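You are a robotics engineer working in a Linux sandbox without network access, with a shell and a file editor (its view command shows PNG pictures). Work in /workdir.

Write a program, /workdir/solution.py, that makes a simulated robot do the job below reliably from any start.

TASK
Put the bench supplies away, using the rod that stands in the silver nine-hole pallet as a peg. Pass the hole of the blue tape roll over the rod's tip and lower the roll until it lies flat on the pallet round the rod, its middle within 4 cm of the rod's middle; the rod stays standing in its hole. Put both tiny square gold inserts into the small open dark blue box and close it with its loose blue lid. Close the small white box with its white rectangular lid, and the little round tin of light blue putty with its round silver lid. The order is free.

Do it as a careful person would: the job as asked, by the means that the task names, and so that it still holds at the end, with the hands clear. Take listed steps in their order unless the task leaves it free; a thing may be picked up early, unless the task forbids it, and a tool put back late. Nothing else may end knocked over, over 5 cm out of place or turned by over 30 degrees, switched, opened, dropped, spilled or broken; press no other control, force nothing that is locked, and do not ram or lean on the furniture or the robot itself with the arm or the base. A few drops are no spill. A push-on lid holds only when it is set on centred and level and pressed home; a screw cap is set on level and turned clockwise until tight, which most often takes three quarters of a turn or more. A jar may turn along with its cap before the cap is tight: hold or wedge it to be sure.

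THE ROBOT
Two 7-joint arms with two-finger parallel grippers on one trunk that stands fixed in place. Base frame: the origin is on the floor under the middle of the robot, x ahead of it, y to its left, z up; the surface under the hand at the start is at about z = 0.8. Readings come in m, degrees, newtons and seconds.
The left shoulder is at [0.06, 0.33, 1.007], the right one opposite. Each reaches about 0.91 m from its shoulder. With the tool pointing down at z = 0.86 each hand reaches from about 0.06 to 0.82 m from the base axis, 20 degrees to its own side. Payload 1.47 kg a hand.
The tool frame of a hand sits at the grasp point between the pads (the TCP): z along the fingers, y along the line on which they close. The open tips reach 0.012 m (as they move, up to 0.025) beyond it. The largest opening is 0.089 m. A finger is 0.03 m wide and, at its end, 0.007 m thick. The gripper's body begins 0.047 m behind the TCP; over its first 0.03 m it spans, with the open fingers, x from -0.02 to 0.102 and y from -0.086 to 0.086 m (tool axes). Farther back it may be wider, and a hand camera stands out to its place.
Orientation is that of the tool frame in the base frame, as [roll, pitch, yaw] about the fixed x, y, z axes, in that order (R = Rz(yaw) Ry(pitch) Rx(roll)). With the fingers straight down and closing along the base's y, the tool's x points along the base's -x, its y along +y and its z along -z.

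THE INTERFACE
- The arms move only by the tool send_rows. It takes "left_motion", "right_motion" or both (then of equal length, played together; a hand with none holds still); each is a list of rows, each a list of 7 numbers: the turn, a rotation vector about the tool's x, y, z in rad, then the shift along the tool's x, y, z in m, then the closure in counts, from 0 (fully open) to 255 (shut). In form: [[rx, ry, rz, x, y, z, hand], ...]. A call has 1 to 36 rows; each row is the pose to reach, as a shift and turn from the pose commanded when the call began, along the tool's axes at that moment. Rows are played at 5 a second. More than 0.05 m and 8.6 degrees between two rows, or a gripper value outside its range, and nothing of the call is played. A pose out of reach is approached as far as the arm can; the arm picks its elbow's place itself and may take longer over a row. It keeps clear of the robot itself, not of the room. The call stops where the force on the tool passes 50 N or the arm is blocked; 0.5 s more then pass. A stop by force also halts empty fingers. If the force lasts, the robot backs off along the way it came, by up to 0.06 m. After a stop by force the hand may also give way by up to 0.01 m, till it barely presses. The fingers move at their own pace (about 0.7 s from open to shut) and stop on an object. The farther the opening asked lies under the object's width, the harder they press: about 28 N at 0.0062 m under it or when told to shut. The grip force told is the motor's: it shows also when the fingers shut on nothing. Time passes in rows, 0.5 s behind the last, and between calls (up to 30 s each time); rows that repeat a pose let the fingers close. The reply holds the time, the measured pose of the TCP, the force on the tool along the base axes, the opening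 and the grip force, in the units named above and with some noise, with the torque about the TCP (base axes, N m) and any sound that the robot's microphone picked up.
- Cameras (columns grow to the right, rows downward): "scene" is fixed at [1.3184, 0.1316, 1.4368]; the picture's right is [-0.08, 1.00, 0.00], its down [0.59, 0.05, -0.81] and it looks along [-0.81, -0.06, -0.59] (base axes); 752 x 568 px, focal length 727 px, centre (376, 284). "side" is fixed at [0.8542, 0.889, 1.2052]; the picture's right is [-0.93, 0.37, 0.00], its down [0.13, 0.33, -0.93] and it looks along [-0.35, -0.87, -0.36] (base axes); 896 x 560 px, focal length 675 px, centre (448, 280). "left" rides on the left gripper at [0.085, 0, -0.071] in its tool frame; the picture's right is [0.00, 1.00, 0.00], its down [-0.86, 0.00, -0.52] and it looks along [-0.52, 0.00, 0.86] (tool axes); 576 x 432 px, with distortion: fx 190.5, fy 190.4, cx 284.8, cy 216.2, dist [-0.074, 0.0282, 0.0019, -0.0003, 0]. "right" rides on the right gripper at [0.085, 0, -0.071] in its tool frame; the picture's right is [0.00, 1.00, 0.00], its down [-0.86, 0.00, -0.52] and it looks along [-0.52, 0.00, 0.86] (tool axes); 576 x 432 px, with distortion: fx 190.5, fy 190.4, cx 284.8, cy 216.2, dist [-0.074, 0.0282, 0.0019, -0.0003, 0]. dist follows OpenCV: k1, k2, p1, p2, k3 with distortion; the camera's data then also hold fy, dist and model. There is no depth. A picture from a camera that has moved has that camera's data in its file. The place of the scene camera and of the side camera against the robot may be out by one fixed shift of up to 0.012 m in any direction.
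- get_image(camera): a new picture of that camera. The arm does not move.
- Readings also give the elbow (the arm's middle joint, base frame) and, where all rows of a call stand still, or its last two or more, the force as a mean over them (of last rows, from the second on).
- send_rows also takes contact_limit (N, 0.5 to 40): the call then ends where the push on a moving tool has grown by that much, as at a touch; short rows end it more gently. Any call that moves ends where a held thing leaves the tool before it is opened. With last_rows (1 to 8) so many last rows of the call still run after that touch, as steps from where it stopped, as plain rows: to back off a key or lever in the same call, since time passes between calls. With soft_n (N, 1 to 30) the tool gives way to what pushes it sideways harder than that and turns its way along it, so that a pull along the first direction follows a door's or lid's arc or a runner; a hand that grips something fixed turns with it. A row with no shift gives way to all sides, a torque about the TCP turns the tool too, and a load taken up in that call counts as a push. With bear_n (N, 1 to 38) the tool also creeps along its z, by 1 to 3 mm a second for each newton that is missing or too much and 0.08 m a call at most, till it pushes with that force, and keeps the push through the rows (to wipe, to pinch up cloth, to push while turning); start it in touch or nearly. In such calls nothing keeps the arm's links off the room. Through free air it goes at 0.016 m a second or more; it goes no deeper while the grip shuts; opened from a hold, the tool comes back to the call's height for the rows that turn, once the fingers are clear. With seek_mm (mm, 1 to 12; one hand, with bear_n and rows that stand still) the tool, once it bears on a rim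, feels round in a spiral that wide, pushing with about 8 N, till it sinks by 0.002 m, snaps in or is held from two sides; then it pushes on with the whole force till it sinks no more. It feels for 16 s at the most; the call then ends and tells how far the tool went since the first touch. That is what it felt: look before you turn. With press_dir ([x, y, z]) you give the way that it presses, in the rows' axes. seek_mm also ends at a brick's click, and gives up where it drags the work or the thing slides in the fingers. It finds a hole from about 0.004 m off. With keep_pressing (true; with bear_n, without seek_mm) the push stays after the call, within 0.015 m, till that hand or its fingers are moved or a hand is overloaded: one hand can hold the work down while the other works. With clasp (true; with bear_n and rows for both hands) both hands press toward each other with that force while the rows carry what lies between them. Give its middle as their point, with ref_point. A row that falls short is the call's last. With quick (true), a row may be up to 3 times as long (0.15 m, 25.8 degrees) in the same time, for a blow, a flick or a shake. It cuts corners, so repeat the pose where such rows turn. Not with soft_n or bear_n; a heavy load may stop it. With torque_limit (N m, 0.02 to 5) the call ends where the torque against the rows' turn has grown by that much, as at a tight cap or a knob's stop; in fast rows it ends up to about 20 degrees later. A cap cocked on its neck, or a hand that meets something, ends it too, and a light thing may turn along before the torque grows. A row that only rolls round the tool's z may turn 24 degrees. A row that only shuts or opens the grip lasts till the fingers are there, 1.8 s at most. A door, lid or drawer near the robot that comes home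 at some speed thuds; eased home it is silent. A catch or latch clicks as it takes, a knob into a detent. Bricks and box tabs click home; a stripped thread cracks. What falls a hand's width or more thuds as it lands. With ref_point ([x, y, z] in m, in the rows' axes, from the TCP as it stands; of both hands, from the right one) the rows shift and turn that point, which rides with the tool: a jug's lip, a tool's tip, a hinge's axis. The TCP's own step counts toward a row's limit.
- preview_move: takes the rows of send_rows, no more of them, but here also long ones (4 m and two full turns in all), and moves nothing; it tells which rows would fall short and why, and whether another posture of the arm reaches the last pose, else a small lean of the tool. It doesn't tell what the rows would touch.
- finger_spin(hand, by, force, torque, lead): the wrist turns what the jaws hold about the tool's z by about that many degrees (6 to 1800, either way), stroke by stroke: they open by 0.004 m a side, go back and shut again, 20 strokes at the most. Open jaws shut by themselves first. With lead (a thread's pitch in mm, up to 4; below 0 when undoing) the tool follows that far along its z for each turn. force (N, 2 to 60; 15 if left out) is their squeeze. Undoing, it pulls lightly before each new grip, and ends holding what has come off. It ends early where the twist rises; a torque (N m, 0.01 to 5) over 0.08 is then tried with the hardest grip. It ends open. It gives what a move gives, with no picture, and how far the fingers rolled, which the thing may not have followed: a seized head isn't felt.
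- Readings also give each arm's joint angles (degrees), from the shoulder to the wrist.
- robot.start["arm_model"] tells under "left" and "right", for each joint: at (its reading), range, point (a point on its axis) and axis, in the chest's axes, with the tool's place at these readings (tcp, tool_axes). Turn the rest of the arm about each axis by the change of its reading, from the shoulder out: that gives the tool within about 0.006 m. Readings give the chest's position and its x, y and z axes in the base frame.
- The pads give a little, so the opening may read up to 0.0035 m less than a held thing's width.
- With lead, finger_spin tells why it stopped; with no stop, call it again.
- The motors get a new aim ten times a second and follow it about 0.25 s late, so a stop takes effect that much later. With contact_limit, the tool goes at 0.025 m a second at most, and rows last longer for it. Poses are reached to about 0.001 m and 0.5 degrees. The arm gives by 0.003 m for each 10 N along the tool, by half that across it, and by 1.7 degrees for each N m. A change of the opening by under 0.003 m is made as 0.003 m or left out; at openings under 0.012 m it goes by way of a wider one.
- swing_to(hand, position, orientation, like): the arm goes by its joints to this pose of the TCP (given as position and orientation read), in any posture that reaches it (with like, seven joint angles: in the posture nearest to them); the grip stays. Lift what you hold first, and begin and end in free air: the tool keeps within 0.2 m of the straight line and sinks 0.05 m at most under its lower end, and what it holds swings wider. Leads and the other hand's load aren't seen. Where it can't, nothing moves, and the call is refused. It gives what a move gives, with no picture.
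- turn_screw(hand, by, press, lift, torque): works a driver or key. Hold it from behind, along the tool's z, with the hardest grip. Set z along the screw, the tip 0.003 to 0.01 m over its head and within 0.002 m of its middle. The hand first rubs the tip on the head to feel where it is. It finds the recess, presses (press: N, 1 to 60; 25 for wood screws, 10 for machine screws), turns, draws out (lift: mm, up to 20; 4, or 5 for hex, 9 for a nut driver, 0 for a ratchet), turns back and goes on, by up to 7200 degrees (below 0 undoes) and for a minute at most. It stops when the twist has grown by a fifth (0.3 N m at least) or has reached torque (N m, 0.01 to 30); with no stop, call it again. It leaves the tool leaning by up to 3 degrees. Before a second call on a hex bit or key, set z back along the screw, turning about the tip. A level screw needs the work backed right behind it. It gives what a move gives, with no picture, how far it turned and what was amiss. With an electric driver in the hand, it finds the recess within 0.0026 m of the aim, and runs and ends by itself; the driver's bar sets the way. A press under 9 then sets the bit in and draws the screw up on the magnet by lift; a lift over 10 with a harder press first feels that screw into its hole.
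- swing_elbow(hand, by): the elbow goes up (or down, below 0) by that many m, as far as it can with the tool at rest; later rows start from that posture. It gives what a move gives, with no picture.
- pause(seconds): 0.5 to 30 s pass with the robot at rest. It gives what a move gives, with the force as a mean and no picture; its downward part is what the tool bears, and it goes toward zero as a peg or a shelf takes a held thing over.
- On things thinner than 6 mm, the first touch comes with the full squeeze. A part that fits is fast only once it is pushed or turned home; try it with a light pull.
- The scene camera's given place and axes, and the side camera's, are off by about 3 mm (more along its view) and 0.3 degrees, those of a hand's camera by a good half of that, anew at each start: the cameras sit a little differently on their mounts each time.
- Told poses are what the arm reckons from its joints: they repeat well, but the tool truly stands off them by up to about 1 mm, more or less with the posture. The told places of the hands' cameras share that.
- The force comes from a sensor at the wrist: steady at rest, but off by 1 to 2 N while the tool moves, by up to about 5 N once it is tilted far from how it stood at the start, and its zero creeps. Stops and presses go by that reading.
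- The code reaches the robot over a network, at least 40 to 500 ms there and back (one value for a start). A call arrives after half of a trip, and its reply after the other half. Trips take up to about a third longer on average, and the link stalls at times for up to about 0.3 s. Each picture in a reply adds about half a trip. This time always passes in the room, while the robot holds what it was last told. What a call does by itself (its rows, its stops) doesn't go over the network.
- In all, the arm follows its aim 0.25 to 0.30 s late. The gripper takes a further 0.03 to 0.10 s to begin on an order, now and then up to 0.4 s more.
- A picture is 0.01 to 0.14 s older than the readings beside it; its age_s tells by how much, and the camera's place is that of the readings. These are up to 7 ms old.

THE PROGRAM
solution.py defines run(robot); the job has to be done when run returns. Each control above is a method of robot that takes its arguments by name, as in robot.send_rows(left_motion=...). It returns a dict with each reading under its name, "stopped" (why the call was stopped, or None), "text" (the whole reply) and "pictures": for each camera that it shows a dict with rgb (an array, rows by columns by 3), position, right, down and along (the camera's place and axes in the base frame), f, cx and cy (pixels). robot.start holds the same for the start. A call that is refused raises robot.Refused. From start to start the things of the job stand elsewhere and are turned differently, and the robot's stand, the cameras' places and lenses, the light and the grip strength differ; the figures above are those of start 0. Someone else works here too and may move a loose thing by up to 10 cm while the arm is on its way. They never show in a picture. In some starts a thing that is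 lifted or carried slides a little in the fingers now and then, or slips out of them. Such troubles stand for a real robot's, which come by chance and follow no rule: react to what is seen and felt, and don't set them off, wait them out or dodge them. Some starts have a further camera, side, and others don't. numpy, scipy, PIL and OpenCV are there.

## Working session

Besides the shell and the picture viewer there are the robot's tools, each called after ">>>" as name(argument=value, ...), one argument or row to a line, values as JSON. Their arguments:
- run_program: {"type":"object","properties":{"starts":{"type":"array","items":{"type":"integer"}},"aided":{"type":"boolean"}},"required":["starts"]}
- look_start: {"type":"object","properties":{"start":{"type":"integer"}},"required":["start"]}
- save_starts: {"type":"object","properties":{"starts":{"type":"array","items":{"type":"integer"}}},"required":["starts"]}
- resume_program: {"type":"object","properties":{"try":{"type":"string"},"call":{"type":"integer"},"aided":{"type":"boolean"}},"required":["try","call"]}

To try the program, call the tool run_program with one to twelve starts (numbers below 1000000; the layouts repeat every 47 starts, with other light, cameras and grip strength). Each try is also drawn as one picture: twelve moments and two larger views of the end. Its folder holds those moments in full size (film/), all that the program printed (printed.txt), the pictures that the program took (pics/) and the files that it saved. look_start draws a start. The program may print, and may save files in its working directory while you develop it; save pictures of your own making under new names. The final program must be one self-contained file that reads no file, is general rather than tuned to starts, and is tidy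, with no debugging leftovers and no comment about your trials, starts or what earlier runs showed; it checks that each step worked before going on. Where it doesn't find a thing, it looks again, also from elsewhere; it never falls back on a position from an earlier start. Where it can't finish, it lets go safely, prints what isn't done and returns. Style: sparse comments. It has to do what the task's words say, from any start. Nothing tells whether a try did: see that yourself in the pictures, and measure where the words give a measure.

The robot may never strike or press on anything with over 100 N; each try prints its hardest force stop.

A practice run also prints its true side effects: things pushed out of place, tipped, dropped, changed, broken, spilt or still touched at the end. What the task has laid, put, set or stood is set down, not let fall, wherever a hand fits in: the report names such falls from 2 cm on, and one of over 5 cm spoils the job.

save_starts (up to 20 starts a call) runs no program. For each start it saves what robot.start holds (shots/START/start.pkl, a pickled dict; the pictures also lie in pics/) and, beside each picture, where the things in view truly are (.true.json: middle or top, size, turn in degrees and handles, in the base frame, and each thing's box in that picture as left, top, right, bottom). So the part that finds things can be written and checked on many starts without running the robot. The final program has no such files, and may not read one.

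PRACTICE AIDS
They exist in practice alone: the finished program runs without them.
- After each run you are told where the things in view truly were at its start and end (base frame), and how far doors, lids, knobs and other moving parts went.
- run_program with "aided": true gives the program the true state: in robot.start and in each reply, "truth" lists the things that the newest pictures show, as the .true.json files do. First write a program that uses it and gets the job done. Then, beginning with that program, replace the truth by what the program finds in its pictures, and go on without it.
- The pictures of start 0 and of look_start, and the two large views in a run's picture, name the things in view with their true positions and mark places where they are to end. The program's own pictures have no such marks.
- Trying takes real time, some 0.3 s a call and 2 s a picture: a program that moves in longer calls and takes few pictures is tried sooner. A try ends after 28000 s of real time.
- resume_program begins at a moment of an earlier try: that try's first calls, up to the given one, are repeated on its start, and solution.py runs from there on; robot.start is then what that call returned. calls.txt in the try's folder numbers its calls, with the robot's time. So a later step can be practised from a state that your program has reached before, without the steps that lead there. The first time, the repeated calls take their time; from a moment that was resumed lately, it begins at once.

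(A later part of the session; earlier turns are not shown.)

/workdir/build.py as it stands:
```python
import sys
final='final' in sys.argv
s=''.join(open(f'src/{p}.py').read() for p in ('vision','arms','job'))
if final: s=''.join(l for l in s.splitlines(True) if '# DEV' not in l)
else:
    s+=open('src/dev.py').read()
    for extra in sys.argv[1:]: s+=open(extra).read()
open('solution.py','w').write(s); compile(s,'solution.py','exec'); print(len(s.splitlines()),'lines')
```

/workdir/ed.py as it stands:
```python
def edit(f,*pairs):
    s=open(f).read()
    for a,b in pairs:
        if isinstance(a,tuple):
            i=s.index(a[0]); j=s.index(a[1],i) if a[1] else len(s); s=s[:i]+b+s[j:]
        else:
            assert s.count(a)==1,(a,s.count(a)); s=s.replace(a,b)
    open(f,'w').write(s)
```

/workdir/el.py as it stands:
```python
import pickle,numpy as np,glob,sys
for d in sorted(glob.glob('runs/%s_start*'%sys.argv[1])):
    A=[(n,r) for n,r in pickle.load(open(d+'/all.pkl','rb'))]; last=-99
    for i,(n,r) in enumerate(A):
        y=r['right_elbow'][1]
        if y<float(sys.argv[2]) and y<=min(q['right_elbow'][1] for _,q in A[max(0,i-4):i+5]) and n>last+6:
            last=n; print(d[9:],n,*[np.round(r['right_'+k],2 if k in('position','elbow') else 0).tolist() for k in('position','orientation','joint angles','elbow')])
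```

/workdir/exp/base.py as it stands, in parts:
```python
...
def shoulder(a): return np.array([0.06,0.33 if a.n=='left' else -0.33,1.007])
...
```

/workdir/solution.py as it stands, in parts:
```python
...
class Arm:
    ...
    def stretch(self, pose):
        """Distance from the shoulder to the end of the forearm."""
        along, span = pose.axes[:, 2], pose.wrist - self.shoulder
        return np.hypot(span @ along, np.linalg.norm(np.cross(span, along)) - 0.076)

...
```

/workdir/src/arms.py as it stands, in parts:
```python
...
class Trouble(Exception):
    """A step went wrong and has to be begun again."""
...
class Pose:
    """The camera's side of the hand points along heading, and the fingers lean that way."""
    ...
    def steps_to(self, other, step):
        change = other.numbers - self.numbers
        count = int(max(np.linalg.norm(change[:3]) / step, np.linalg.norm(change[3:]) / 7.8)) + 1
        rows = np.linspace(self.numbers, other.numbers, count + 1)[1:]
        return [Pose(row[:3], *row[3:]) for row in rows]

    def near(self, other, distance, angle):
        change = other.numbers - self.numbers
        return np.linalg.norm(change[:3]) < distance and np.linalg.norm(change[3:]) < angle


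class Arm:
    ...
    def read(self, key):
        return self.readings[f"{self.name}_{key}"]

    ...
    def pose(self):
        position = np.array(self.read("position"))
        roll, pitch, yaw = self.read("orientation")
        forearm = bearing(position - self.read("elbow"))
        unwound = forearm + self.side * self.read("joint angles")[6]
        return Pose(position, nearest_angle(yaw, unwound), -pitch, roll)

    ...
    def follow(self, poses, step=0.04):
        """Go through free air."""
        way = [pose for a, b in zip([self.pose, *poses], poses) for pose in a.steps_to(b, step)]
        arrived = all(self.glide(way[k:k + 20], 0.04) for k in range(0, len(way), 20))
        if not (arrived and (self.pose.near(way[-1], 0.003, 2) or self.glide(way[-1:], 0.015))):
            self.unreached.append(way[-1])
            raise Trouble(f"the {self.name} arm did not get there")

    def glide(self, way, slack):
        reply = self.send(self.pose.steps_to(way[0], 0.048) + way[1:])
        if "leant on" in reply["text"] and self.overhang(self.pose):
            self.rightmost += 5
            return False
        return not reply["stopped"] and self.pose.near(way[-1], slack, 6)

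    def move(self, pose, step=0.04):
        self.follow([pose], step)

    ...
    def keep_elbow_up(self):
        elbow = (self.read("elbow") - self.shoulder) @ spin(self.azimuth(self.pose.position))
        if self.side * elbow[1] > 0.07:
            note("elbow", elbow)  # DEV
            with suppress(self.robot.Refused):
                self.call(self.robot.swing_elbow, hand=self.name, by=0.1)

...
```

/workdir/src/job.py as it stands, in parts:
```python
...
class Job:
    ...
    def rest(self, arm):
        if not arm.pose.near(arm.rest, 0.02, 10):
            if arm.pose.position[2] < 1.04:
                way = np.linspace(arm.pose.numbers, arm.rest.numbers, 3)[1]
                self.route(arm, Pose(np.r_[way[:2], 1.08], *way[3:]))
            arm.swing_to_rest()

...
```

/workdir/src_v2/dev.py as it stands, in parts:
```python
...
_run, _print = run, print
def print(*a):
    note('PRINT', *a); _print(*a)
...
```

```bash
cd /workdir && head -c 29000 src/job.py
```

```text
# ---------------------------------------------------------------- holds and places

CRUISE = BENCH + 0.06
OVER_ROD = BENCH + 0.16
RELEASE = 0.009
LEANS = (0, 8, 16, 24, 32, 42, 52)
MOST_LEAN = 58
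EDGE_TIPS = ((20, -0.015), (32, -0.015), (45, -0.015))
FLAT_TIPS = ((0, 0), (0, 0.014), (0, -0.014), (8, -0.015))
WAY_WEIGHTS = (0.3, 0.3, 0.6, 1, 2, 3, 3, 3)  # each new look makes a change of plan dearer
TAPE_WALL, TAPE_GRIP = 0.0208, 0.0455  # as the flat pads take it, and how far from the middle
LIDS = {"white lid": ("white box", 0.01), "blue lid": ("blue box", 0.01),
        "tin lid": ("putty tin", 0.0045)}  # what it closes, and how deep it sinks over the rim


@dataclass(frozen=True, eq=False)
class Hold:
    held: Thing   # in the tool frame
    width: float
    spare: float  # from the finger tips down to the thing's underside
    cost: float

    @property
    def opening(self):
        return self.width + (0.011 if self.held.kind is INSERT else 0.016)


@lru_cache(maxsize=None)
def holds(kind):
    """Ways to have a level thing between the finger tips."""
    spares = [kind.size[2] * (0.2 if kind.size[2] > 0.01 else 0.1)]
    if kind is TAPE:
        grips, spares = [(TAPE_WALL, 0, 0, side * TAPE_GRIP) for side in (1, -1)], [0.005, 0.011]
    elif kind is INSERT:
        grips = [(kind.size[0], 0, ahead, 0) for ahead in (0, 0.008, -0.008, 0.012, -0.012)]
    else:
        grips = [(kind.size[0], 90, 0, 0), (kind.size[1], 0, 0, 0)][:2 if kind.period else 1]
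    ways = []
    for (width, yaw, ahead, beside), spare, lean in product(grips, spares, LEANS):
        pose = Pose(np.zeros(3), 0, lean)
        pad = pose.to_room(np.array(list(product(
            np.linspace(-0.015, 0.015, 61), [0], finger_reach(width) - np.linspace(0, 0.03, 61)))))
        lowest = pad[:, 2].min()
        centre = pad[pad[:, 2] < lowest + kind.size[2] - spare, 0].mean()
        thing = Thing.resting(kind, (centre + ahead, beside), yaw, lowest - spare)
        if not (ahead and lean):
            cost = (lean / 30) ** 2 + 50 * abs(ahead) + 10 * width + 150 * spare
            ways.append(Hold(pose.take(thing), width, spare, cost))
    return ways


def levelling_lean(held):
    return np.degrees(np.arctan2(held.axes[0, 2], -held.axes[2, 2]))


def level_poses(arm, held, goal, askew=0):
    """Tool poses that have the held thing level, and placed and turned like the goal."""
    lean = levelling_lean(held)
    period = held.kind.period or 20
    heading = goal.yaw + askew - bearing(tool_axes(0, lean) @ held.axes[:, 0])
    heading = nearest_angle(heading if held.kind.period else 0, arm.azimuth(goal.middle), period)
    count = 180 // period
    return [Pose.bringing(held.middle, goal.middle, heading + k * period, lean)
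            for k in range(-count, count + 1)]


def grasp_options(thing, arm, held):
    askew = (0, 14, -14, 28, -28, 40, -40) if thing.kind is INSERT else (0,)
    return [((turn / 20) ** 2, pose) for turn in askew
            for pose in level_poses(arm, held, thing, turn)]


def tilted_options(thing, arm, turn, width):
    """Grips along a nearly level line of the thing, the cheaper the better they can level it."""
    across, along, _ = (thing.axes @ spin(turn)).T
    heading = nearest_angle(bearing(across) + 90, arm.azimuth(thing.middle))
    if thing.kind is TAPE:
        spots = [(0, side * TAPE_GRIP * across) for side in (1, -1)]
    else:
        length = sum(thing.kind.size[:2]) - width if thing.kind.period else 0
        spots = [(20 * share ** 2, share * length * along) for share in (0, 0.2, -0.2)]
    for (cost, spot), lean in product(spots, (*range(-36, 50, 12), MOST_LEAN)):
        pad = np.array([-0.01 * np.sin(np.radians(lean)), 0, finger_reach(width) - 0.008])
        pose = Pose.bringing(pad, thing.middle + spot, heading, lean)
        held = pose.take(thing)
        cost += (across[2] / 0.1) ** 2 + (lean / 50) ** 2 + (levelling_lean(held) / 25) ** 2
        cost += 200 * (0.05 - held.middle[2]) * (thing.tilt > 120)
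        lowest = pose.to_room(gripper_points(width))[:, 2].min()
        yield cost, pose.lifted(max(thing.bottom + 0.001 - lowest, 0))


def laying_lean(held):
    """An overturned lid is stood on edge, or if it is round, tilted so that it tips over."""
    lean = levelling_lean(held)
    return np.clip(lean + 90 if lean < -100 and held.kind.period else lean, -54, MOST_LEAN)


def touch_options(point, arm, tips):
    """Poses that set the shut fingers' end on the point; tips are pairs of lean and tool x."""
    return [((lean / 30) ** 2 + 20 * abs(x),
             Pose.bringing((x, 0, finger_reach(0)), point, arm.azimuth(point) + twist, lean))
            for (lean, x), twist in product(tips, range(-105, 106, 15))]


def lid_options(box, arm, held):
    goal = Thing.resting(held.kind, box.middle, box.yaw, box.top)
    return [(0, pose) for pose in level_poses(arm, held, goal)]


def insert_options(box, arm, held):
    """Over the middle of the box, with the finger tips as deep in its mouth as they fit."""
    options, fingers = [], gripper_points(0.022)
    first = nearest_angle(box.yaw, arm.azimuth(box.middle), 30)
    for turn, lean in product(range(-90, 91, 30), LEANS):
        pose = Pose.bringing(held.middle, box.middle, first + turn, lean)
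        points = pose.to_room(np.r_[fingers, held.corners])
        pose = pose.lifted(lift_needed(points, [box], 0.002, over=0.001))
        fall = pose.to_room(held.middle)[2] - held.kind.size[2] / 2 - box.bottom - box.kind.wall
        if fall < 0.048:
            options.append((ramp(fall, 0.038, 0.048) ** 2 * 2, pose))
    return options


def tape_options(pallet, rod, arm, held):
    """Round the rod, and set in from it toward the middle of the pallet."""
    inward, options = bearing(pallet.middle - rod.middle), []
    for turn in (0, 40, -40, 72, -72):
        place = rod.middle + spin(inward + turn)[:, 0] * (0.013 + 0.005 * abs(turn) / 72)
        goal = Thing.resting(TAPE, place, on=pallet.top)
        options += [((turn / 100) ** 2, pose) for pose in level_poses(arm, held, goal)]
    return options


# ---------------------------------------------------------------- the job

SURVEY = np.array([(0.5, -0.28), (0.7, -0.28), (0.7, -0.06),
                   (0.7, 0.16), (0.5, 0.16), (0.5, -0.06)])
AROUND = ((0, 0, 0), (0.04, 0.07, 50), (-0.08, 0, 0), (0.04, -0.07, -50))  # ahead, beside, twist


def mistakable(found, known):
    """Whether a sighting is rather a part of a known thing, or lies inside the blue box."""
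    if found.kind is INSERT and known.kind is BLUE_BOX:
        return apart(found.middle, known.middle) < 0.02
    return (found.kind.tint == known.kind.tint and known.top > found.bottom + 0.003
            and apart(found.middle, known.middle) < 0.4 * (found.kind.size[0] + known.kind.size[0]))


class Job:
    def __init__(self, robot):
        self.robot = robot
        readings = dict(robot.start)
        self.arms = [Arm(robot, readings, name) for name in ("right", "left")]
        self.things = {}
        self.rod_seat = None  # the pallet's turn and the hole
        self.area = None
        self.survey_shifts = [(0, 0), (0.1, 0.12), (-0.05, -0.04), (0.14, 0)] * 2
        self.known_bench = []
        self.blocked = []
        self.carried = {}  # each thing that has been in a hand, as it was when it left it
        self.origin = None  # where the last thing was taken from
        self.gold = 0
        self.put_away = set()

    @property
    def rods(self):
        """The rod, or as long as its hole isn't known, one for every hole."""
        pallet = self.things.get("pallet")
        if not pallet or not self.rod_seat:
            return [rod_in(pallet, hole) for hole in HOLES if pallet]
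        yaw, hole = self.rod_seat
        return [rod_in(replace(pallet, axes=spin(nearest_angle(pallet.yaw, yaw, 90))), hole)]

    def obstacles(self, *but):
        return [thing for name, thing in self.things.items() if name not in but] + self.rods

    def inland(self, point):
        """How far the point lies inside the part of the bench where things have been seen."""
        return cv2.pointPolygonTest(cv2.convexHull(np.float32(self.known_bench)), point[:2], True)

    # -------------------------------------------- getting about

    def clear_of_things(self, arm, pose, floor=BENCH, margin=0.015):
        points = pose.to_room(arm.body())
        return pose.lifted(max(0, lift_needed(points, self.obstacles(), margin, floor, 0.01)))

    def route(self, arm, goal):
        arm.keep_elbow_up()
        way = [arm.pose, *arm.pose.steps_to(goal, 0.025)]
        far = not arm.pose.near(goal, 0.06, 20)
        points = np.array([pose.to_room(arm.body(0.025)) for pose in way])
        lift = lift_needed(points, self.obstacles(), 0.025 if far else 0.012,
                           CRUISE if far else BENCH, 0.015 if far else 0.008)
        straight = np.array([pose.position[2] for pose in way])
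        heights = ndimage.grey_dilation(straight + np.maximum(lift, 0),
                                        structure=np.array([-0.06, -0.03, 0, 0, 0, -0.03, -0.06]))
        over = [pose.lifted(by) for pose, by in zip(way, heights - straight)]
        arm.follow([*over, goal] if lift.max() > 0 else [goal])

    def rest(self, arm):
        if not arm.pose.near(arm.rest, 0.02, 10):
            if arm.pose.position[2] < 1.04:
                way = np.linspace(arm.pose.numbers, arm.rest.numbers, 3)[1]
                self.route(arm, Pose(np.r_[way[:2], 1.08], *way[3:]))
            arm.swing_to_rest()

    def travel(self, arm, goal):
        for other in self.arms:
            if other is not arm:
                self.rest(other)
        self.route(arm, goal)

    # -------------------------------------------- finding things

    def nearest_arm(self, point):
        return min(self.arms, key=lambda arm: apart(arm.shoulder, point))

    def view_from_above(self, arm, point, twist=0, height=1.075):
        eye = self.area @ np.maximum(np.r_[point[:2], height] @ self.area, (0.4, -1, 0))
        for _ in range(80):
            pose = Pose.bringing(CAMERA, eye, arm.azimuth(eye) + twist, 0 if twist else 20)
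            if arm.stretch(pose) > 0.61:
                eye[:2] += 0.02 * (arm.shoulder - eye)[:2]
            elif apart(pose.wrist, arm.shoulder) < 0.24:
                eye[:2] -= 0.02 * (arm.shoulder - eye)[:2]
            elif arm.overhang(pose) > 3:
                eye = arm.shoulder + spin(1) @ (eye - arm.shoulder)
        floor = BENCH if self.rods else OVER_ROD
        self.travel(arm, self.clear_of_things(arm, pose, floor))
        return arm.look()

    def fixed_views(self):
        return [View(self.robot.get_image(camera=camera)["pictures"][camera])
                for camera in ("scene", "side") if camera in self.robot.start["pictures"]]

    def distinct(self, name, sighting):
        return not any(mistakable(sighting, thing) for thing in self.obstacles(name))

    def seated(self, name, lid):
        box = name in LIDS and self.things.get(LIDS[name][0])
        return bool(box and apart(lid.middle, box.middle) < 0.005 and lid.tilt < 15
                    and lid.bottom < box.top - 0.003 < lid.top)

    def candidates(self, name, views, centre, radius, on=BENCH):
        views = [view.without(self.obstacles(name), on) for view in views]
        return search(Thing.resting(KINDS[name], centre, on=on), views, radius)

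    def recognise(self, name, views, centre, radius, on=BENCH):
        """Note the thing's place if a hand's view plainly shows it within the radius."""
        for guess in self.candidates(name, views, centre, radius, on):
            found = confirm(guess, views, 0.8)
            if found and self.distinct(name, found):
                self.things[name] = found
                return True
        return False

    def locate_area(self, views):
        guesses = [guess.middle for kind in KINDS.values() if kind is not INSERT
                   for guess in search(Thing.resting(kind, (0.45, 0)), views, 0.75, 3)[:1]]
        self.area = spin(np.clip(bearing(np.median(guesses or [UP], axis=0)), -50, 50))
        for arm in self.arms:
            if arm.azimuth(0.5 * self.area[:, 0]) < 22:
                arm.rightmost = min(0, arm.azimuth(self.area @ (*SURVEY[0], 0)))

    def survey(self):
        """Look over the whole bench, from other places each time, for all that isn't known."""
        if not self.survey_shifts:
            return
        for arm in self.arms:
            arm.opening = GAPS[-1]
            self.rest(arm)
        views = self.fixed_views()
        if self.area is None:
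            self.locate_area(views + [arm.look() for arm in self.arms])
        spots = (SURVEY + self.survey_shifts.pop(0)) @ self.area[:2, :2].T
        for arm in self.arms:
            mine = [spot for spot in spots if self.nearest_arm(spot) is arm]
            views += [self.view_from_above(arm, spot) for spot in mine]
            if mine:
                middle = (np.mean(mine, axis=0) + 0.45 * self.area[:2, 0]) / 2
                views += [self.view_from_above(arm, middle, twist) for twist in (70, -70)]
        centre = 0.6 * self.area[:, 0]
        wanted = [name for name in KINDS if name not in {*self.things, *self.put_away}]
        for name in [name for name in wanted if not self.recognise(name, views, centre, 0.7)]:
            note("MISSING at first", name)  # DEV
            for guess in self.candidates(name, views, centre, 0.65)[:2]:
                if self.look_around(name, self.nearest_arm(guess.middle), guess.middle):
                    break
        self.adjust(views)
        note_things(self, "survey")  # DEV

    def adjust(self, views):
        """Calibrate the hands' cameras on the things, and tell the rod's hole and the free room."""
        marks = [thing for thing in self.things.values() if thing.flat_on_bench]
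        for arm in self.arms:
            calibrate(arm.mount, marks, [view for view in views if view.mount is arm.mount])
            arm.rightmost = min([arm.rightmost] + [arm.azimuth(mark.middle) for mark in marks])
        for name, thing in self.things.items():
            self.things[name] = confirm(thing, views, 0.8) or thing
        self.known_bench += [thing.middle[:2] for thing in self.things.values()]
        if "pallet" in self.things:
            self.rod_seat = rod_seat(self.things["pallet"], views)

    def past_others(self, name, view):
        """The view less all that is taller than the thing, and whether that hides much of it."""
        thing = self.things[name]
        shown = view.without(self.obstacles(name), thing.top)
        return shown, np.mean(view.shows(thing.corners) - shown.shows(thing.corners)) > 0.3

    def notice(self, view, wanted=None):
        """Bring the things in view up to date; tells whether the wanted one is among them."""
        missed = []
        for name, thing in self.things.items():
            close = apart(thing.middle, view.eye) < 0.2 and view.shows(thing.corners).mean() > 0.8
            if close or name == wanted:
                shown, screened = self.past_others(name, view)
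                found = confirm(thing, [shown])
                self.things[name] = found or thing
                if not found and not screened:
                    missed.append(name)
        for name in list(missed):
            thing = self.things[name]
            if self.recognise(name, [view], thing.middle, 0.13, thing.bottom):
                note("moved", name, apart(thing.middle, self.things[name].middle))  # DEV
                missed.remove(name)
        return wanted not in missed

    def watch(self, arm, name):
        """Look until the thing lies still; tells whether it was seen so without moving the hand."""
        for _ in range(6):
            before = self.things[name]
            if not self.notice(arm.look(), name):
                note("unseen", name)  # DEV
                self.find_again(name, arm)
                break
            if apart(before.middle, self.things[name].middle) < 0.003:
                return True
        return False

    def views_around(self, arm, place):
        """Look at a place from one side after another; gives the views so far each time."""
        views = []
        for ahead, beside, twist in AROUND:
            eye = place + spin(arm.azimuth(place)) @ (ahead, beside, 0)
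            views.append(self.view_from_above(arm, eye, twist, 1.04))
            self.notice(views[-1])
            yield views

    def look_around(self, name, arm, place):
        """Tells whether the thing was found near the place."""
        for views in self.views_around(arm, place):
            if name not in self.carried and self.recognise(name, views, place, 0.2):
                return True
        if name in self.carried:
            fits = [(merit - 0.3 * self.seated(name, fit), fit)
                    for merit, fit in fallen_fits(KINDS[name], views, place, self.obstacles())
                    if self.distinct(name, fit) or self.seated(name, fit)]
            if fits:
                self.things[name] = max(fits, key=lambda fit: fit[0])[1]
                note("refound", name, self.things[name].middle, self.things[name].tilt, self.things[name].match)  # DEV
        return name in self.things

    def find_again(self, name, arm):
        if not self.look_around(name, arm, self.things.pop(name).middle):
            raise Trouble(f"the {name} is not to be seen")

    def find(self, *names):
        if not all(name in self.things for name in names):
            self.survey()
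        for name in names:
            if name not in self.things:
                raise Trouble(f"the {name} was not found")

    def find_rod(self):
        place = self.things["pallet"].middle
        for views in self.views_around(self.nearest_arm(place), place):
            self.rod_seat = rod_seat(self.things["pallet"], views)
            if self.rod_seat and len(views) > 1:
                note_things(self, "rod")  # DEV
                return
        del self.things["pallet"]
        raise Trouble("the rod is not to be seen")

    # -------------------------------------------- choosing poses

    def cheapest(self, arm, options, gap, obstacles, way=0.0):
        """The best of the (cost, pose) options for reach, free room and, so weighted, the way."""
        other = next(other for other in self.arms if other is not arm)
        here, body, ranked = arm.pose, gripper_points(round(gap, 3)), []
        for cost, pose in options:
            cost += arm.strain(pose)
            cost += way * (apart(here.position, pose.position) > 0.08 or not here.near(pose, 1, 6))
            cost += 4 * ramp(apart(pose.position, other.rest.position), 0.28, 0.14) ** 2
            cost += 3 * sum(pose.near(failed, 0.004, 10) for failed in self.blocked)
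            ranked.append((cost, pose))
        best = (np.inf, None)
        for cost, pose in sorted(ranked, key=lambda option: option[0]):
            if cost >= best[0]:
                break
            points = pose.to_room(body)
            near = [thing for thing in obstacles if apart(thing.middle, pose.position) < 0.4]
            room = clearance(points, near)
            rise = lift_needed(points, near, 0.02, CRUISE, 0.015)
            cost += 5 * ramp(room, 0.014, 0) ** 2 + 0.3 * arm.strain(pose.lifted(max(rise, 0.02)), 0.655)
            if room > 0.002 and cost < best[0]:
                best = (cost, pose)
        return best

    def choose_grasp(self, name, target, places, way):
        """The arm, hold and pose that serve best both for taking the thing and for placing it."""
        thing, grasps, best = self.things[name], [], (np.inf, None)
        for arm, hold in product(self.arms, holds(KINDS[name])):
            cost, pose = self.cheapest(arm, grasp_options(thing, arm, hold.held), hold.opening,
                                       self.obstacles(name), way)
            grasps.append((cost + hold.cost, arm, hold, pose))
        for cost, arm, hold, pose in sorted(grasps, key=lambda grasp: grasp[0]):
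            if cost >= best[0]:
                break
            cost += self.cheapest(arm, places(arm, hold.held), hold.width + RELEASE,
                                  self.obstacles(name, target))[0]
            if cost < best[0]:
                best = (cost, (arm, hold, pose))
        return best[1]

    def bench_options(self, toward, arm, held):
        """Free places on the bench, the nearer to a point the better."""
        grid = np.mgrid[-0.2:0.21:0.04, -0.2:0.21:0.04].reshape(2, -1).T + toward[:2]
        free = [spot for spot in raised(grid, BENCH)
                if self.inland(spot) > 0.02
                and all(apart(spot, thing.middle) > 0.7 * (thing.kind.size[1] + held.kind.size[1])
                        for thing in self.things.values())]
        lean, body = laying_lean(held), gripper_points(0.04, 0.025)
        for spot in sorted(free, key=lambda spot: apart(spot, toward))[:16]:
            for twist in range(-90, 91, 45):
                pose = Pose.bringing(held.middle, spot, arm.azimuth(spot) + twist, lean)
                lowest = pose.to_room(np.r_[body, held.corners])[:, 2].min()
                yield 20 * apart(spot, toward), pose.lifted(BENCH - lowest)

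    # -------------------------------------------- taking and bringing

    def fetch(self, name, target, places):
        """Take the thing with a hand that can also place it, if need be by way of the other."""
        seen = False
        for way in WAY_WEIGHTS:
            grasp = self.choose_grasp(name, target, places, way)
            if not grasp:
                self.make_reachable(name, target)
                seen = False
                continue
            arm, hold, pose = grasp
            arm.opening = hold.opening
            height = 0.045 if arm.stretch(pose.lifted(0.045)) < 0.635 else 0.025
            above = self.clear_of_things(arm, pose.lifted(height))
            if seen and arm.pose.near(above, 0.02, 8):
                note("grasp", name, arm.name, pose.numbers, hold.width, hold.held.middle)  # DEV
                self.route(arm, above)
                self.take(name, arm, hold, pose)
                return arm
            self.travel(arm, above)
            seen = self.watch(arm, name)
        raise Trouble(f"the {name} could not be brought into view")

    def make_reachable(self, name, target):
        """Slide a hemmed-in thing free, or pass it to the side of its place."""
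        thing = self.things[name]
        giver, taker = (self.nearest_arm(self.things[end].middle) for end in (name, target or name))
        if clearance(thing.corners, self.obstacles(name)) < 0.025:
            self.slide_free(name)
        elif giver is taker:
            raise Trouble(f"no hand gets at the {name} and its place")
        else:
            middle = np.array([0.5, 0.05 * taker.side])
            self.set_down(name, self.fetch(name, None, partial(self.bench_options, middle)), middle)

    def take(self, name, arm, hold, pose):
        if arm.feel(pose.lifted(0.004)):
            self.give_up(pose, f"something is in the way at the {name}")
        before = self.things[name]
        shown, screened = self.past_others(name, arm.look())
        thing = before if screened else refine(before, [shown])
        note("   close", thing.match, thing.middle - before.middle, screened)  # DEV
        if not screened and (thing.match < 0.45 or apart(thing.middle, before.middle) > 0.005):
            self.give_up(pose, f"the {name} is not between the fingers")
        swing = finger_reach(hold.width) - finger_reach(arm.read("finger_gap"))
        height = hold.spare + swing * np.cos(np.radians(pose.lean))
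        pose = pose.shifted((thing.middle - before.middle) * [0.5, 0.5, 0])
        if arm.feel(pose.lifted(-height - 0.004), 0.001, 2.5):
            note("   touch", arm.pose.position[2] + height - pose.position[2])  # DEV
            pose = pose.lifted(arm.pose.position[2] + height - pose.position[2])
        arm.move(pose, 0.002)
        self.close_on(name, arm, pose, hold.width)
        arm.held = replace(hold.held, middle=np.r_[arm.held.middle[0], hold.held.middle[1:]])

    def close_on(self, name, arm, pose, width):
        arm.grip(0)
        note("   gap", arm.read("finger_gap"), "mount", arm.mount)  # DEV
        if not -0.004 < arm.read("finger_gap") - width < 0.006:
            self.carried[name] = self.things[name]
            self.give_up(pose, f"the fingers did not get the {name}")
        self.origin = self.things[name].middle
        arm.held = arm.pose.take(self.things.pop(name))

    def give_up(self, pose, why):
        self.blocked.append(pose)
        raise Trouble(why)

    def bring(self, arm, target, places, back, up):
        """Carry the load near its place; gives the pose for that as the target is seen now."""
        seen = False
        for way in WAY_WEIGHTS:
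            _, pose = self.cheapest(arm, places(arm, arm.held), arm.read("finger_gap") + RELEASE,
                                    self.obstacles(target), way)
            if not pose:
                raise Trouble(f"this hold does not get at the {target}")
            stand = self.clear_of_things(arm, self.lookout(arm, pose.lifted(up), back))
            if seen and arm.pose.near(stand, 0.015, 8):
                note("place", target, pose.numbers, "held", arm.held.middle, arm.held.match)  # DEV
                note_place(self, arm, target)  # DEV
                return pose
            self.travel(arm, stand)
            seen = self.watch(arm, target)
        raise Trouble(f"the {target} could not be brought into view")

    def lookout(self, arm, pose, back):
        """The pose drawn back, or else aside so that the load stays over the bench."""
        poses = [pose.shifted(-back * spin(pose.heading + turn)[:, 0])
                 for turn in (0, 35, -35, 65, -65, 90, -90)]
        return max(poses, key=lambda pose: min(self.inland(pose.to_room(arm.held.middle)), -0.01))

    def let_go(self, name, arm):
        self.things[name] = self.carried[name] = arm.pose.carry(arm.held)
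        self.withdraw(arm)

    def withdraw(self, arm):
        if arm.gripping:
            arm.grip(min(arm.read("finger_gap") + RELEASE, GAPS[-1]))
        arm.move(self.clear_of_things(arm, arm.pose.lifted(0.015), CRUISE), 0.015)

    def set_down(self, name, arm, toward):
        for _ in range(3):
            _, pose = self.cheapest(arm, self.bench_options(toward, arm, arm.held),
                                    arm.read("finger_gap") + RELEASE, self.obstacles())
            if not pose:
                break
            note("set down", name, pose.numbers, pose.heading - arm.azimuth(pose.position))  # DEV
            self.travel(arm, self.clear_of_things(arm, pose, CRUISE))
            if not arm.feel(pose.lifted(0.01)):
                break
            self.blocked.append(pose)
        self.lower_and_let_go(name, arm)

    def lower_and_let_go(self, name, arm):
        body = arm.body()
        housing = arm.pose.to_room(body[body[:, 2] < -0.05])[:, 2].min()
        room = min(arm.pose.carry(arm.held).bottom + 0.01, housing - 0.003) - BENCH
        arm.feel(arm.pose.lifted(-room), 0.0015)
        self.let_go(name, arm)
        laid = self.things[name]
        self.things[name] = Thing.resting(laid.kind, laid.middle, laid.yaw)

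    def recover(self, name):
        """Leave both hands empty and clear, and know where the thing is."""
        put_back = partial(self.set_down, toward=self.origin)
        for arm in self.arms:
            for put_down in (put_back, put_back, self.lower_and_let_go):
                if arm.held and arm.gripping:
                    with suppress(Trouble, self.robot.Refused):
                        put_down(name, arm)
            if arm.held and not arm.gripping:
                load, arm.held = arm.pose.carry(arm.held), None
                self.things[name] = Thing.resting(load.kind, load.middle, load.yaw)
                self.carried[name] = load
            if not arm.held and not arm.pose.near(arm.rest, 0.02, 10):
                self.withdraw(arm)

    # -------------------------------------------- things that have fallen

    def put_right(self, name):
        """See to it that a thing that has been handled lies flat and the right way up."""
        if name not in self.carried:
            return
        for _ in range(6):
            arm = self.nearest_arm(self.things[name].middle)
            arm.opening = GAPS[-1]
            self.find_again(name, arm)
            thing = self.things[name]
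            if self.seated(name, thing):
                return
            overturned = thing.axes[:, 2] @ self.carried[name].axes[:, 2] < 0
            if thing.flat_on_bench:
                overturned = name in LIDS and self.hollow_side_up(name)
                if not overturned:
                    return
            if overturned:
              
```

```bash
cd /workdir && tail -c +29001 src/job.py; python3 el.py 026 -0.42
```

```text
  self.things[name] = replace(thing, axes=thing.axes * [1, -1, -1])
            self.set_down(name, self.take_tilted(name), thing.middle)
        raise Trouble(f"the {name} does not come to lie flat")

    def hollow_side_up(self, name):
        arm, height = self.touch_top(name)
        self.withdraw(arm)
        return height < -0.0025

    def touch_top(self, name, tips=EDGE_TIPS, beside=0 * UP):
        """Set shut fingers on a thing; gives the arm and how far over its top they stop."""
        thing = self.things[name]
        point = np.r_[thing.middle[:2], thing.top] + beside
        around = [other for other in self.obstacles(name) if other.top > thing.top - 0.001]
        (_, pose), arm = min(((self.cheapest(arm, touch_options(point, arm, tips), 0, around), arm)
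                              for arm in self.arms), key=lambda choice: choice[0][0])
        if not pose:
            raise Trouble(f"no finger gets at the {name}")
        self.travel(arm, self.clear_of_things(arm, pose.lifted(0.02)))
        arm.grip(0)
        if not arm.feel(pose.lifted(0.005)):
            arm.feel(pose.lifted(-0.006), 0.001)
        note("touch top", name, pose.lean, arm.pose.position[2] - pose.position[2])  # DEV
        return arm, arm.pose.position[2] - pose.position[2]

    def slide_free(self, name):
        """Draw a thing away from its neighbours, under the finger tips."""
        def room(way):
            return min(self.inland(thing.middle + 0.03 * way), 0) + sum(
                other.aside(thing.corners + share * way).clip(max=0.03).mean()
                for other, share in product(self.obstacles(name), (0.01, 0.02, 0.03)))

        thing = self.things[name]
        way = max(raised(circle(2, 24), 0), key=room)
        reach = TAPE_GRIP if thing.kind is TAPE else 0.15 * thing.kind.size[0]
        arm, height = self.touch_top(name, FLAT_TIPS + EDGE_TIPS, reach * way)
        if abs(height) < 0.003:
            arm.press(5, 0.03 * way)
        note("slide", name, way, height)  # DEV
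        self.withdraw(arm)
        self.find_again(name, arm)

    def take_tilted(self, name):
        thing, choices = self.things[name], []
        play = 0.026 if thing.kind is TAPE else RELEASE
        around = [other for other in self.obstacles(name) if other.top > thing.bottom + 0.004]
        for arm, turn in product(self.arms, range(0, 360, 90 if thing.kind.period else 10)):
            width = TAPE_WALL if thing.kind is TAPE else thing.kind.size[turn // 90 % 2]
            options = tilted_options(thing, arm, turn, width)
            choices.append((*self.cheapest(arm, options, width + play, around), arm, width))
        _, pose, arm, width = min(choices, key=lambda choice: choice[0])
        if not pose:
            raise Trouble(f"no hand gets at the {name}")
        note("grasp tilted", name, arm.name, pose.numbers, width, thing.tilt, levelling_lean(pose.take(thing)))  # DEV
        arm.opening = width + play
        back = pose.shifted(-0.04 * pose.axes[:, 2])
        self.travel(arm, self.clear_of_things(arm, back))
        if arm.feel(back) or arm.feel(pose, 0.003) and not arm.pose.near(pose, 0.004, 3):
            self.give_up(pose, f"something is in the way at the {name}")
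        self.close_on(name, arm, pose, width)
        arm.move(self.clear_of_things(arm, pose, CRUISE, 0.6 * thing.kind.size[0]), 0.02)
        return arm

    # -------------------------------------------- the steps

    def put_lid_on(self, name):
        target, depth = LIDS[name]
        self.find(name, target)
        self.put_right(name)
        snapped = not self.seated(name, self.things[name]) and self.lay_lid_on(name, target, depth)
        if not snapped:
            self.press_home(name, self.things[target], depth)
        del self.things[target]
        self.put_away |= {name, target}

    def lay_lid_on(self, name, target, depth):
        """Tells whether the lid was heard to snap home."""
        def places(arm, held):
            return lid_options(self.things[target], arm, held)

        arm = self.fetch(name, target, places)
        for _ in range(4):
            on_rim = self.bring(arm, target, places, 0.06, 0.02)
            self.route(arm, self.clear_of_things(arm, on_rim.lifted(0.02)))
            entered, snapped = self.seat(arm, on_rim, depth)
            if entered:
                self.let_go(name, arm)
                return snapped
            arm.move(arm.pose.lifted(depth + 0.012), 0.005)
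            if not arm.held.match:
                break
        raise Trouble(f"the {name} does not go on")

    def seat(self, arm, on_rim, depth):
        """Lower the lid, feel for the fit and press; tells whether it entered and snapped."""
        def sunk():
            note("lid sunk", on_rim.position[2] - arm.pose.position[2])  # DEV
            return (on_rim.position[2] - arm.pose.position[2]) / depth

        if arm.feel(on_rim.lifted(0.005)) or not arm.feel(on_rim.lifted(-depth - 0.004), 0.001):
            note("lid missed", on_rim.position[2] - arm.pose.position[2])  # DEV
            return False, False
        snapped = sunk() < 0.4 and arm.press(14, seek_mm=3)
        snapped = snapped or sunk() > 0.28 and any(arm.press(force) for force in (12, 18))
        return snapped or sunk() > 0.4, snapped

    def press_home(self, name, box, depth):
        """Press the lid's middle with shut fingers, and feel that it lies as low as shut."""
        lid = self.things[name]
        self.things[name] = Thing.resting(lid.kind, lid.middle, lid.yaw, box.top - depth)
        arm, height = self.touch_top(name)
        home = -0.004 < height < 0.8 * depth and (arm.press(28) or height < 0.002)
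        note("press home", height, home)  # DEV
        self.withdraw(arm)
        if height <= -0.004:
            del self.things[name]
        if not home:
            raise Trouble(f"the {name} is not shut")

    def put_insert_in(self, name):
        if name in self.things or name not in self.carried:
            self.lay_insert_in(name)
        self.find("blue box")
        place = self.things["blue box"].middle
        view = self.view_from_above(self.nearest_arm(place), place, height=1.0)
        self.notice(view, "blue box")
        before, self.gold = self.gold, gold_inside(self.things["blue box"], view)
        note("gold", self.gold)  # DEV
        more = self.gold > before + 0.02
        if not self.recognise(name, [view], place, 0.15) and not more:
            self.survey()
        if name in self.things or not more and apart(self.carried[name].middle, place) > 0.06:
            raise Trouble(f"the {name} is not in the box")
        self.put_away.add(name)

    def lay_insert_in(self, name):
        def places(arm, held):
            return insert_options(self.things["blue box"], arm, held)

        self.find(name, "blue box")
        self.put_right(name)
        arm = self.fetch(name, "blue box", places)
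        for _ in range(4):
            pose = self.bring(arm, "blue box", places, 0.015, 0.025)
            self.route(arm, self.clear_of_things(arm, pose.lifted(0.02)))
            arm.feel(pose, 0.002, 2.5)
            box = refine(self.things["blue box"], [arm.look()])
            note("insert", arm.pose.position[2] - pose.position[2], arm.pose.to_room(arm.held.middle) - box.middle, box.match)  # DEV
            if (box.match > 0.5 and arm.pose.near(pose, 0.004, 3)
                    and apart(box.middle, arm.pose.to_room(arm.held.middle)) < 0.004):
                self.let_go(name, arm)
                del self.things[name]
                return
            arm.move(arm.pose.lifted(0.025), 0.01)
        raise Trouble(f"the {name} could not be brought over the box")

    def put_tape_on(self, name):
        def places(arm, held):
            return tape_options(self.things["pallet"], self.rods[0], arm, held)

        self.find(name, "pallet")
        self.put_right(name)
        self.find_rod()
        arm = self.fetch(name, "pallet", places)
        for _ in range(3):
            pose = self.bring(arm, "pallet", places, 0, 0.097)
            arm.move(pose.lifted(0.092))
            if not arm.feel(pose.lifted(0.015)) and arm.feel(pose.lifted(-0.01), 0.0015):
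                break
            note("tape missed", arm.pose.position[2] - pose.position[2])  # DEV
            arm.move(pose.lifted(0.097), 0.015)
        else:
            raise Trouble(f"the {name} does not go over the rod")
        note("tape", arm.pose.position[2] - pose.position[2], "pallet", self.things["pallet"].match)  # DEV
        self.let_go(name, arm)
        place = self.things[name].middle
        self.things[name] = Thing.resting(TAPE, place, on=self.things["pallet"].top)
        if not self.notice(self.view_from_above(arm, place), name):
            self.find_again(name, arm)
        tape = self.things[name]
        if (abs(tape.bottom - self.things["pallet"].top) > 0.005 or tape.tilt > 4
                or apart(tape.middle, self.rods[0].middle) > 0.026):
            raise Trouble(f"the {name} does not lie round the rod")
        self.put_away.add(name)

    def attempt(self, step, name):
        try:
            step(name)
            note("DONE", name)  # DEV
        except (Trouble, self.robot.Refused) as trouble:
            print(f"{name}: {trouble}")
            with suppress(Trouble, self.robot.Refused):
                self.recover(name)


def run(robot):
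    job = Job(robot)
    inserts = {"first insert", "second insert"}
    steps = {"white lid": job.put_lid_on, "tin lid": job.put_lid_on,
             "first insert": job.put_insert_in, "second insert": job.put_insert_in,
             "blue lid": job.put_lid_on, "tape roll": job.put_tape_on}
    for _, name, _ in product(range(3), steps, range(4)):
        if name not in job.put_away and (name != "blue lid" or inserts <= job.put_away):
            job.attempt(steps[name], name)
    for arm in job.arms:
        with suppress(Trouble, robot.Refused):
            job.rest(arm)
    left = [name for name in steps if name not in job.put_away]
    print("Not done: " + ", ".join(left) if left else "All is put away.")
start76 301 [0.43, -0.27, 0.98] [180.0, -20.0, 10.0] [67.0, -51.0, -48.0, 148.0, -49.0, 59.0, 38.0] [0.02, -0.53, 1.22]
```

```bash
cd /workdir && ls runs | tail -12; cat el.py; sed -n '1,200p' runs/026_start76/notes.txt | awk '$1>=270 && $1<=330' | cut -c1-200; python3 - <<'E'
import pickle,numpy as np
A=pickle.load(open('runs/026_start76/all.pkl','rb'))
for n,r in A:
    if 290<=n<=312: print(n,np.round(r['right_position'],3),np.round(r['right_orientation']),np.round(r['right_joint angles']),np.round(r['right_elbow'],2))
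E
```

```text
025_start67
025_start68
025_start69
025_start70
026_start71
026_start72
026_start73
026_start74
026_start75
026_start76
026_start77
026_start94
import pickle,numpy as np,glob,sys
for d in sorted(glob.glob('runs/%s_start*'%sys.argv[1])):
    A=[(n,r) for n,r in pickle.load(open(d+'/all.pkl','rb'))]; last=-99
    for i,(n,r) in enumerate(A):
        y=r['right_elbow'][1]
        if y<float(sys.argv[2]) and y<=min(q['right_elbow'][1] for _,q in A[max(0,i-4):i+5]) and n>last+6:
            last=n; print(d[9:],n,*[np.round(r['right_'+k],2 if k in('position','elbow') else 0).tolist() for k in('position','orientation','joint angles','elbow')])
276 502.9 refound tape roll [.6743 -.0712 .8125] 0 .9930
279 512.6    contrast .9905 .8841
282 517.0    contrast .9400 .2993
282 517.0 rod pallet 0.87 6mm; white lid 0.62 0mm; tin lid 0.68 1mm; blue lid 0.76 1mm; tape roll 0.99 1mm; rod 0.00 2mm MISSING
285 522.2 grasp tape roll right [.6540 -.0302 .8339 20.0 24.0] .0208 [-.0043 .0455 .0216]
289 528.6    close .9682 [.0002 .0003 -.0000] False
290 532.3    touch -.0001
292 535.3    gap .0207 mount [.0008 .0007 -.0036 -.0014 .0001 -.0021]
295 540.3 place pallet [.5119 -.2215 .8988 -40.0 24.2] held [-.0036 .0433 .0217] .8089
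295 540.3    err load [.0009 .0008 -.0003] box [.0057 .0033 -.0005] tilt 0 .2304
298 549.2 tape .0001 pallet .8105
303 556.1 DONE tape roll
303 556.1 elbow [-.0789 -.1923 .2130]
304 558.0   >> swing_elbow {}  {'right hand out of reach, approached as far as the arm can': 'row 1'}
306 561.1 PRINT All is put away.
306 561.1 end cpu 43.1 elbow -.5340
290 [ 0.654 -0.03   0.828] [180. -24.  20.] [ 45.  36. -19. 103.  18.  21.  -4.] [ 0.22 -0.19  1.22]
291 [ 0.654 -0.029  0.833] [180. -24.  20.] [ 46.  35. -19. 103.  17.  20.  -3.] [ 0.22 -0.19  1.22]
292 [ 0.654 -0.029  0.834] [180. -24.  20.] [ 45.  35. -19. 103.  17.  20.  -3.] [ 0.22 -0.19  1.22]
293 [ 0.515 -0.219  0.997] [180. -24. -40.] [ 74. -14. -48. 126. -38.  60.  85.] [ 0.09 -0.38  1.3 ]
294 [ 0.515 -0.219  0.997] [180. -24. -40.] [ 74. -14. -48. 126. -38.  60.  85.] [ 0.09 -0.38  1.3 ]
296 [ 0.511 -0.222  0.991] [180. -24. -40.] [ 73. -15. -47. 127. -39.  59.  86.] [ 0.09 -0.38  1.3 ]
297 [ 0.513 -0.222  0.914] [-180.  -24.  -40.] [ 71.  -6. -50. 134. -39.  43.  88.] [ 0.1  -0.34  1.3 ]
298 [ 0.512 -0.221  0.899] [180. -24. -40.] [ 71.  -3. -50. 135. -38.  41.  89.] [ 0.1  -0.32  1.3 ]
299 [ 0.512 -0.221  0.899] [180. -24. -40.] [ 71.  -3. -50. 135. -38.  41.  89.] [ 0.1  -0.32  1.3 ]
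300 [ 0.513 -0.221  0.93 ] [-180.  -24.  -40.] [ 71.  -8. -48. 133. -39.  46.  88.] [ 0.1  -0.35  1.3 ]
301 [ 0.433 -0.266  0.98 ] [180. -20.  10.] [ 67. -51. -48. 148. -49.  59.  38.] [ 0.02 -0.53  1.22]
302 [ 0.433 -0.266  0.98 ] [180. -20.  10.] [ 67. -51. -48. 148. -49.  59.  38.] [ 0.02 -0.53  1.22]
304 [ 0.433 -0.265  0.979] [180. -20.  10.] [ 36. -36. -25. 150. -22.  45.  18.] [-0.03 -0.43  1.27]
305 [ 0.425 -0.299  1.079] [-180.  -10.    5.] [ 36. -34. -24. 129. -15.  73.  14.] [-0.03 -0.42  1.28]
306 [ 0.42 -0.33  1.14] [180.  -0.  -0.] [  0. -21.   0. 109.   0.  92.   0.] [ 0.   -0.33  1.3 ]
```

```bash
cd /workdir && python3 - <<'E'
import pickle,numpy as np,glob,importlib.util
sp=importlib.util.spec_from_file_location('s','solution.py'); S=importlib.util.module_from_spec(sp); import sys; sys.modules['s']=S; sp.loader.exec_module(S)
rows=[]
for d in sorted(glob.glob('runs/02[0-6]_start*')):
    try: A=pickle.load(open(d+'/all.pkl','rb'))
    except Exception: continue
    for hand,side in (('right',-1),('left',1)):
        prev=None
        for n,r in A:
            if hand+'_elbow' not in r: continue
            rd=dict(r); rd['chest position']=np.array([0,0,1.007])
            arm=S.Arm(None,rd,hand); p=arm.pose; j=r[hand+'_joint angles']
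            out=side*(r[hand+'_elbow'][1]-arm.shoulder[1])
            if prev is not None and np.linalg.norm(prev[0]-p.position)>0.02 and n>8:
                rows.append((d[5:],hand,n,prev[1],prev[2],arm.stretch(p),j[0],j[1],j[2],out,prev[3]))
            prev=(p.position,j[2],arm.stretch(p),out)
print(len(rows))
for hand in('right','left'):
    R=[r for r in rows if r[1]==hand]
    print(hand,len(R),'twisted',np.mean([abs(r[3])>30 for r in R]),'tw&close',np.mean([abs(r[3])>30 and r[5]<0.3 for r in R]),'close',np.mean([r[5]<0.3 for r in R]))
    for r in sorted(R,key=lambda r:-r[9])[:12]: print('  ',r[0],r[2],'j3 before %.0f stretch %.2f->%.2f joints %.0f %.0f %.0f out %.2f (before %.2f)'%r[3:])
E
```

```text
2805
right 1313 twisted 0.11043412033511044 tw&close 0.002284843869002285 close 0.1012947448591013
   026_start76 301 j3 before -48 stretch 0.36->0.29 joints 67 -51 -48 out 0.20 (before 0.02)
   022_start55 195 j3 before -3 stretch 0.26->0.27 joints 46 -42 -26 out 0.13 (before 0.06)
   022_start55 199 j3 before -22 stretch 0.27->0.39 joints 38 -35 -22 out 0.10 (before 0.11)
   024_start49 136 j3 before 125 stretch 0.54->0.32 joints -111 23 134 out 0.09 (before -0.14)
   026_start76 305 j3 before -25 stretch 0.29->0.39 joints 36 -34 -24 out 0.09 (before 0.10)
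   024_start49 189 j3 before 129 stretch 0.53->0.31 joints -120 23 139 out 0.08 (before -0.12)
   026_start76 210 j3 before -21 stretch 0.46->0.26 joints 44 -32 -9 out 0.08 (before -0.04)
   022_start55 187 j3 before -7 stretch 0.46->0.30 joints 38 -33 -4 out 0.08 (before -0.06)
   020_start10 379 j3 before 15 stretch 0.44->0.43 joints -43 15 14 out 0.07 (before 0.06)
   026_start73 192 j3 before -8 stretch 0.48->0.27 joints 24 -45 -5 out 0.07 (before -0.06)
   020_start30 101 j3 before 10 stretch 0.54->0.53 joints -20 34 10 out 0.06 (before 0.06)
   026_start73 199 j3 before -6 stretch 0.23->0.27 joints 24 -40 -5 out 0.06 (before 0.05)
left 1492 twisted 0.1447721179624665 tw&close 0.00871313672922252 close 0.0824396782841823
   023_start59 534 j3 before -52 stretch 0.50->0.29 joints 52 -34 -46 out 0.13 (before -0.07)
   023_start59 294 j3 before -43 stretch 0.48->0.26 joints 40 -38 -38 out 0.12 (before -0.03)
   021_start51 226 j3 before -12 stretch 0.51->0.61 joints -26 50 4 out 0.11 (before -0.04)
   021_start51 278 j3 before -11 stretch 0.62->0.63 joints -26 42 -3 out 0.11 (before 0.09)
   021_start51 266 j3 before -1 stretch 0.49->0.64 joints -17 65 -23 out 0.10 (before 0.00)
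   022_start61 149 j3 before -52 stretch 0.54->0.33 joints 60 -24 -54 out 0.10 (before -0.09)
   021_start51 269 j3 before -23 stretch 0.64->0.63 joints -20 45 -12 out 0.09 (before 0.10)
   021_start51 336 j3 before -10 stretch 0.41->0.61 joints -23 37 -6 out 0.09 (before 0.02)
   021_start51 275 j3 before -20 stretch 0.63->0.62 joints -20 42 -11 out 0.09 (before 0.08)
   023_start59 273 j3 before -24 stretch 0.46->0.25 joints 29 -38 -27 out 0.09 (before -0.01)
   023_start59 287 j3 before -51 stretch 0.45->0.33 joints 55 -21 -52 out 0.09 (before -0.07)
   021_start51 330 j3 before -9 stretch 0.49->0.61 joints -19 38 -13 out 0.08 (before 0.05)
```

```bash
cd /workdir && python3 - <<'E'
from ed import edit
edit('src/arms.py',('''        """Go through free air."""
        way = [pose for a, b in zip([self.pose, *poses], poses) for pose in a.steps_to(b, step)]
        arrived = all(self.glide(way[k:k + 20], 0.04) for k in range(0, len(way), 20))
        if not (arrived and (self.pose.near(way[-1], 0.003, 2) or self.glide(way[-1:], 0.015))):
            self.unreached.append(way[-1])
            raise Trouble(f"the {self.name} arm did not get there")
''','''        """Go through free air, in short stages where folding up may swing the elbow out."""
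        way = [pose for a, b in zip([self.pose, *poses], poses) for pose in a.steps_to(b, step)]
        folding = self.stretch(way[-1]) < 0.33 and abs(self.read("joint angles")[2]) > 30
        stage = 3 if folding else 20
        for k in range(0, len(way), stage):
            if k:
                self.keep_elbow_up()
            if not self.glide(way[k:k + stage], 0.04):
                break
        else:
            if self.pose.near(way[-1], 0.003, 2) or self.glide(way[-1:], 0.015):
                return
        self.unreached.append(way[-1])
        raise Trouble(f"the {self.name} arm did not get there")
'''))
E
cat > exp/elb.py <<'E'

def _run(robot):
    job = Job(robot); arm = job.arms[0]; arm.opening = 0.03
    arm.move(Pose(np.array([0.433,-0.266,0.98]), 10, 20), 0.025)
    job.rest(arm)
    for n, r in _ALL: _print(n, np.round(r['right_position'],3), np.round(r['right_joint angles']), np.round(r['right_elbow'],2))
E
python3 build.py exp/elb.py; sed -n 298,304p runs/026_start76/calls.txt | cut -c1-150
```

```text
1724 lines
298 549.2 s send_rows
299 550.6 s send_rows
300 552.0 s send_rows
301 554.9 s send_rows
302 556.1 s pause
303 556.3 s get_image
304 558.0 s swing_elbow
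```

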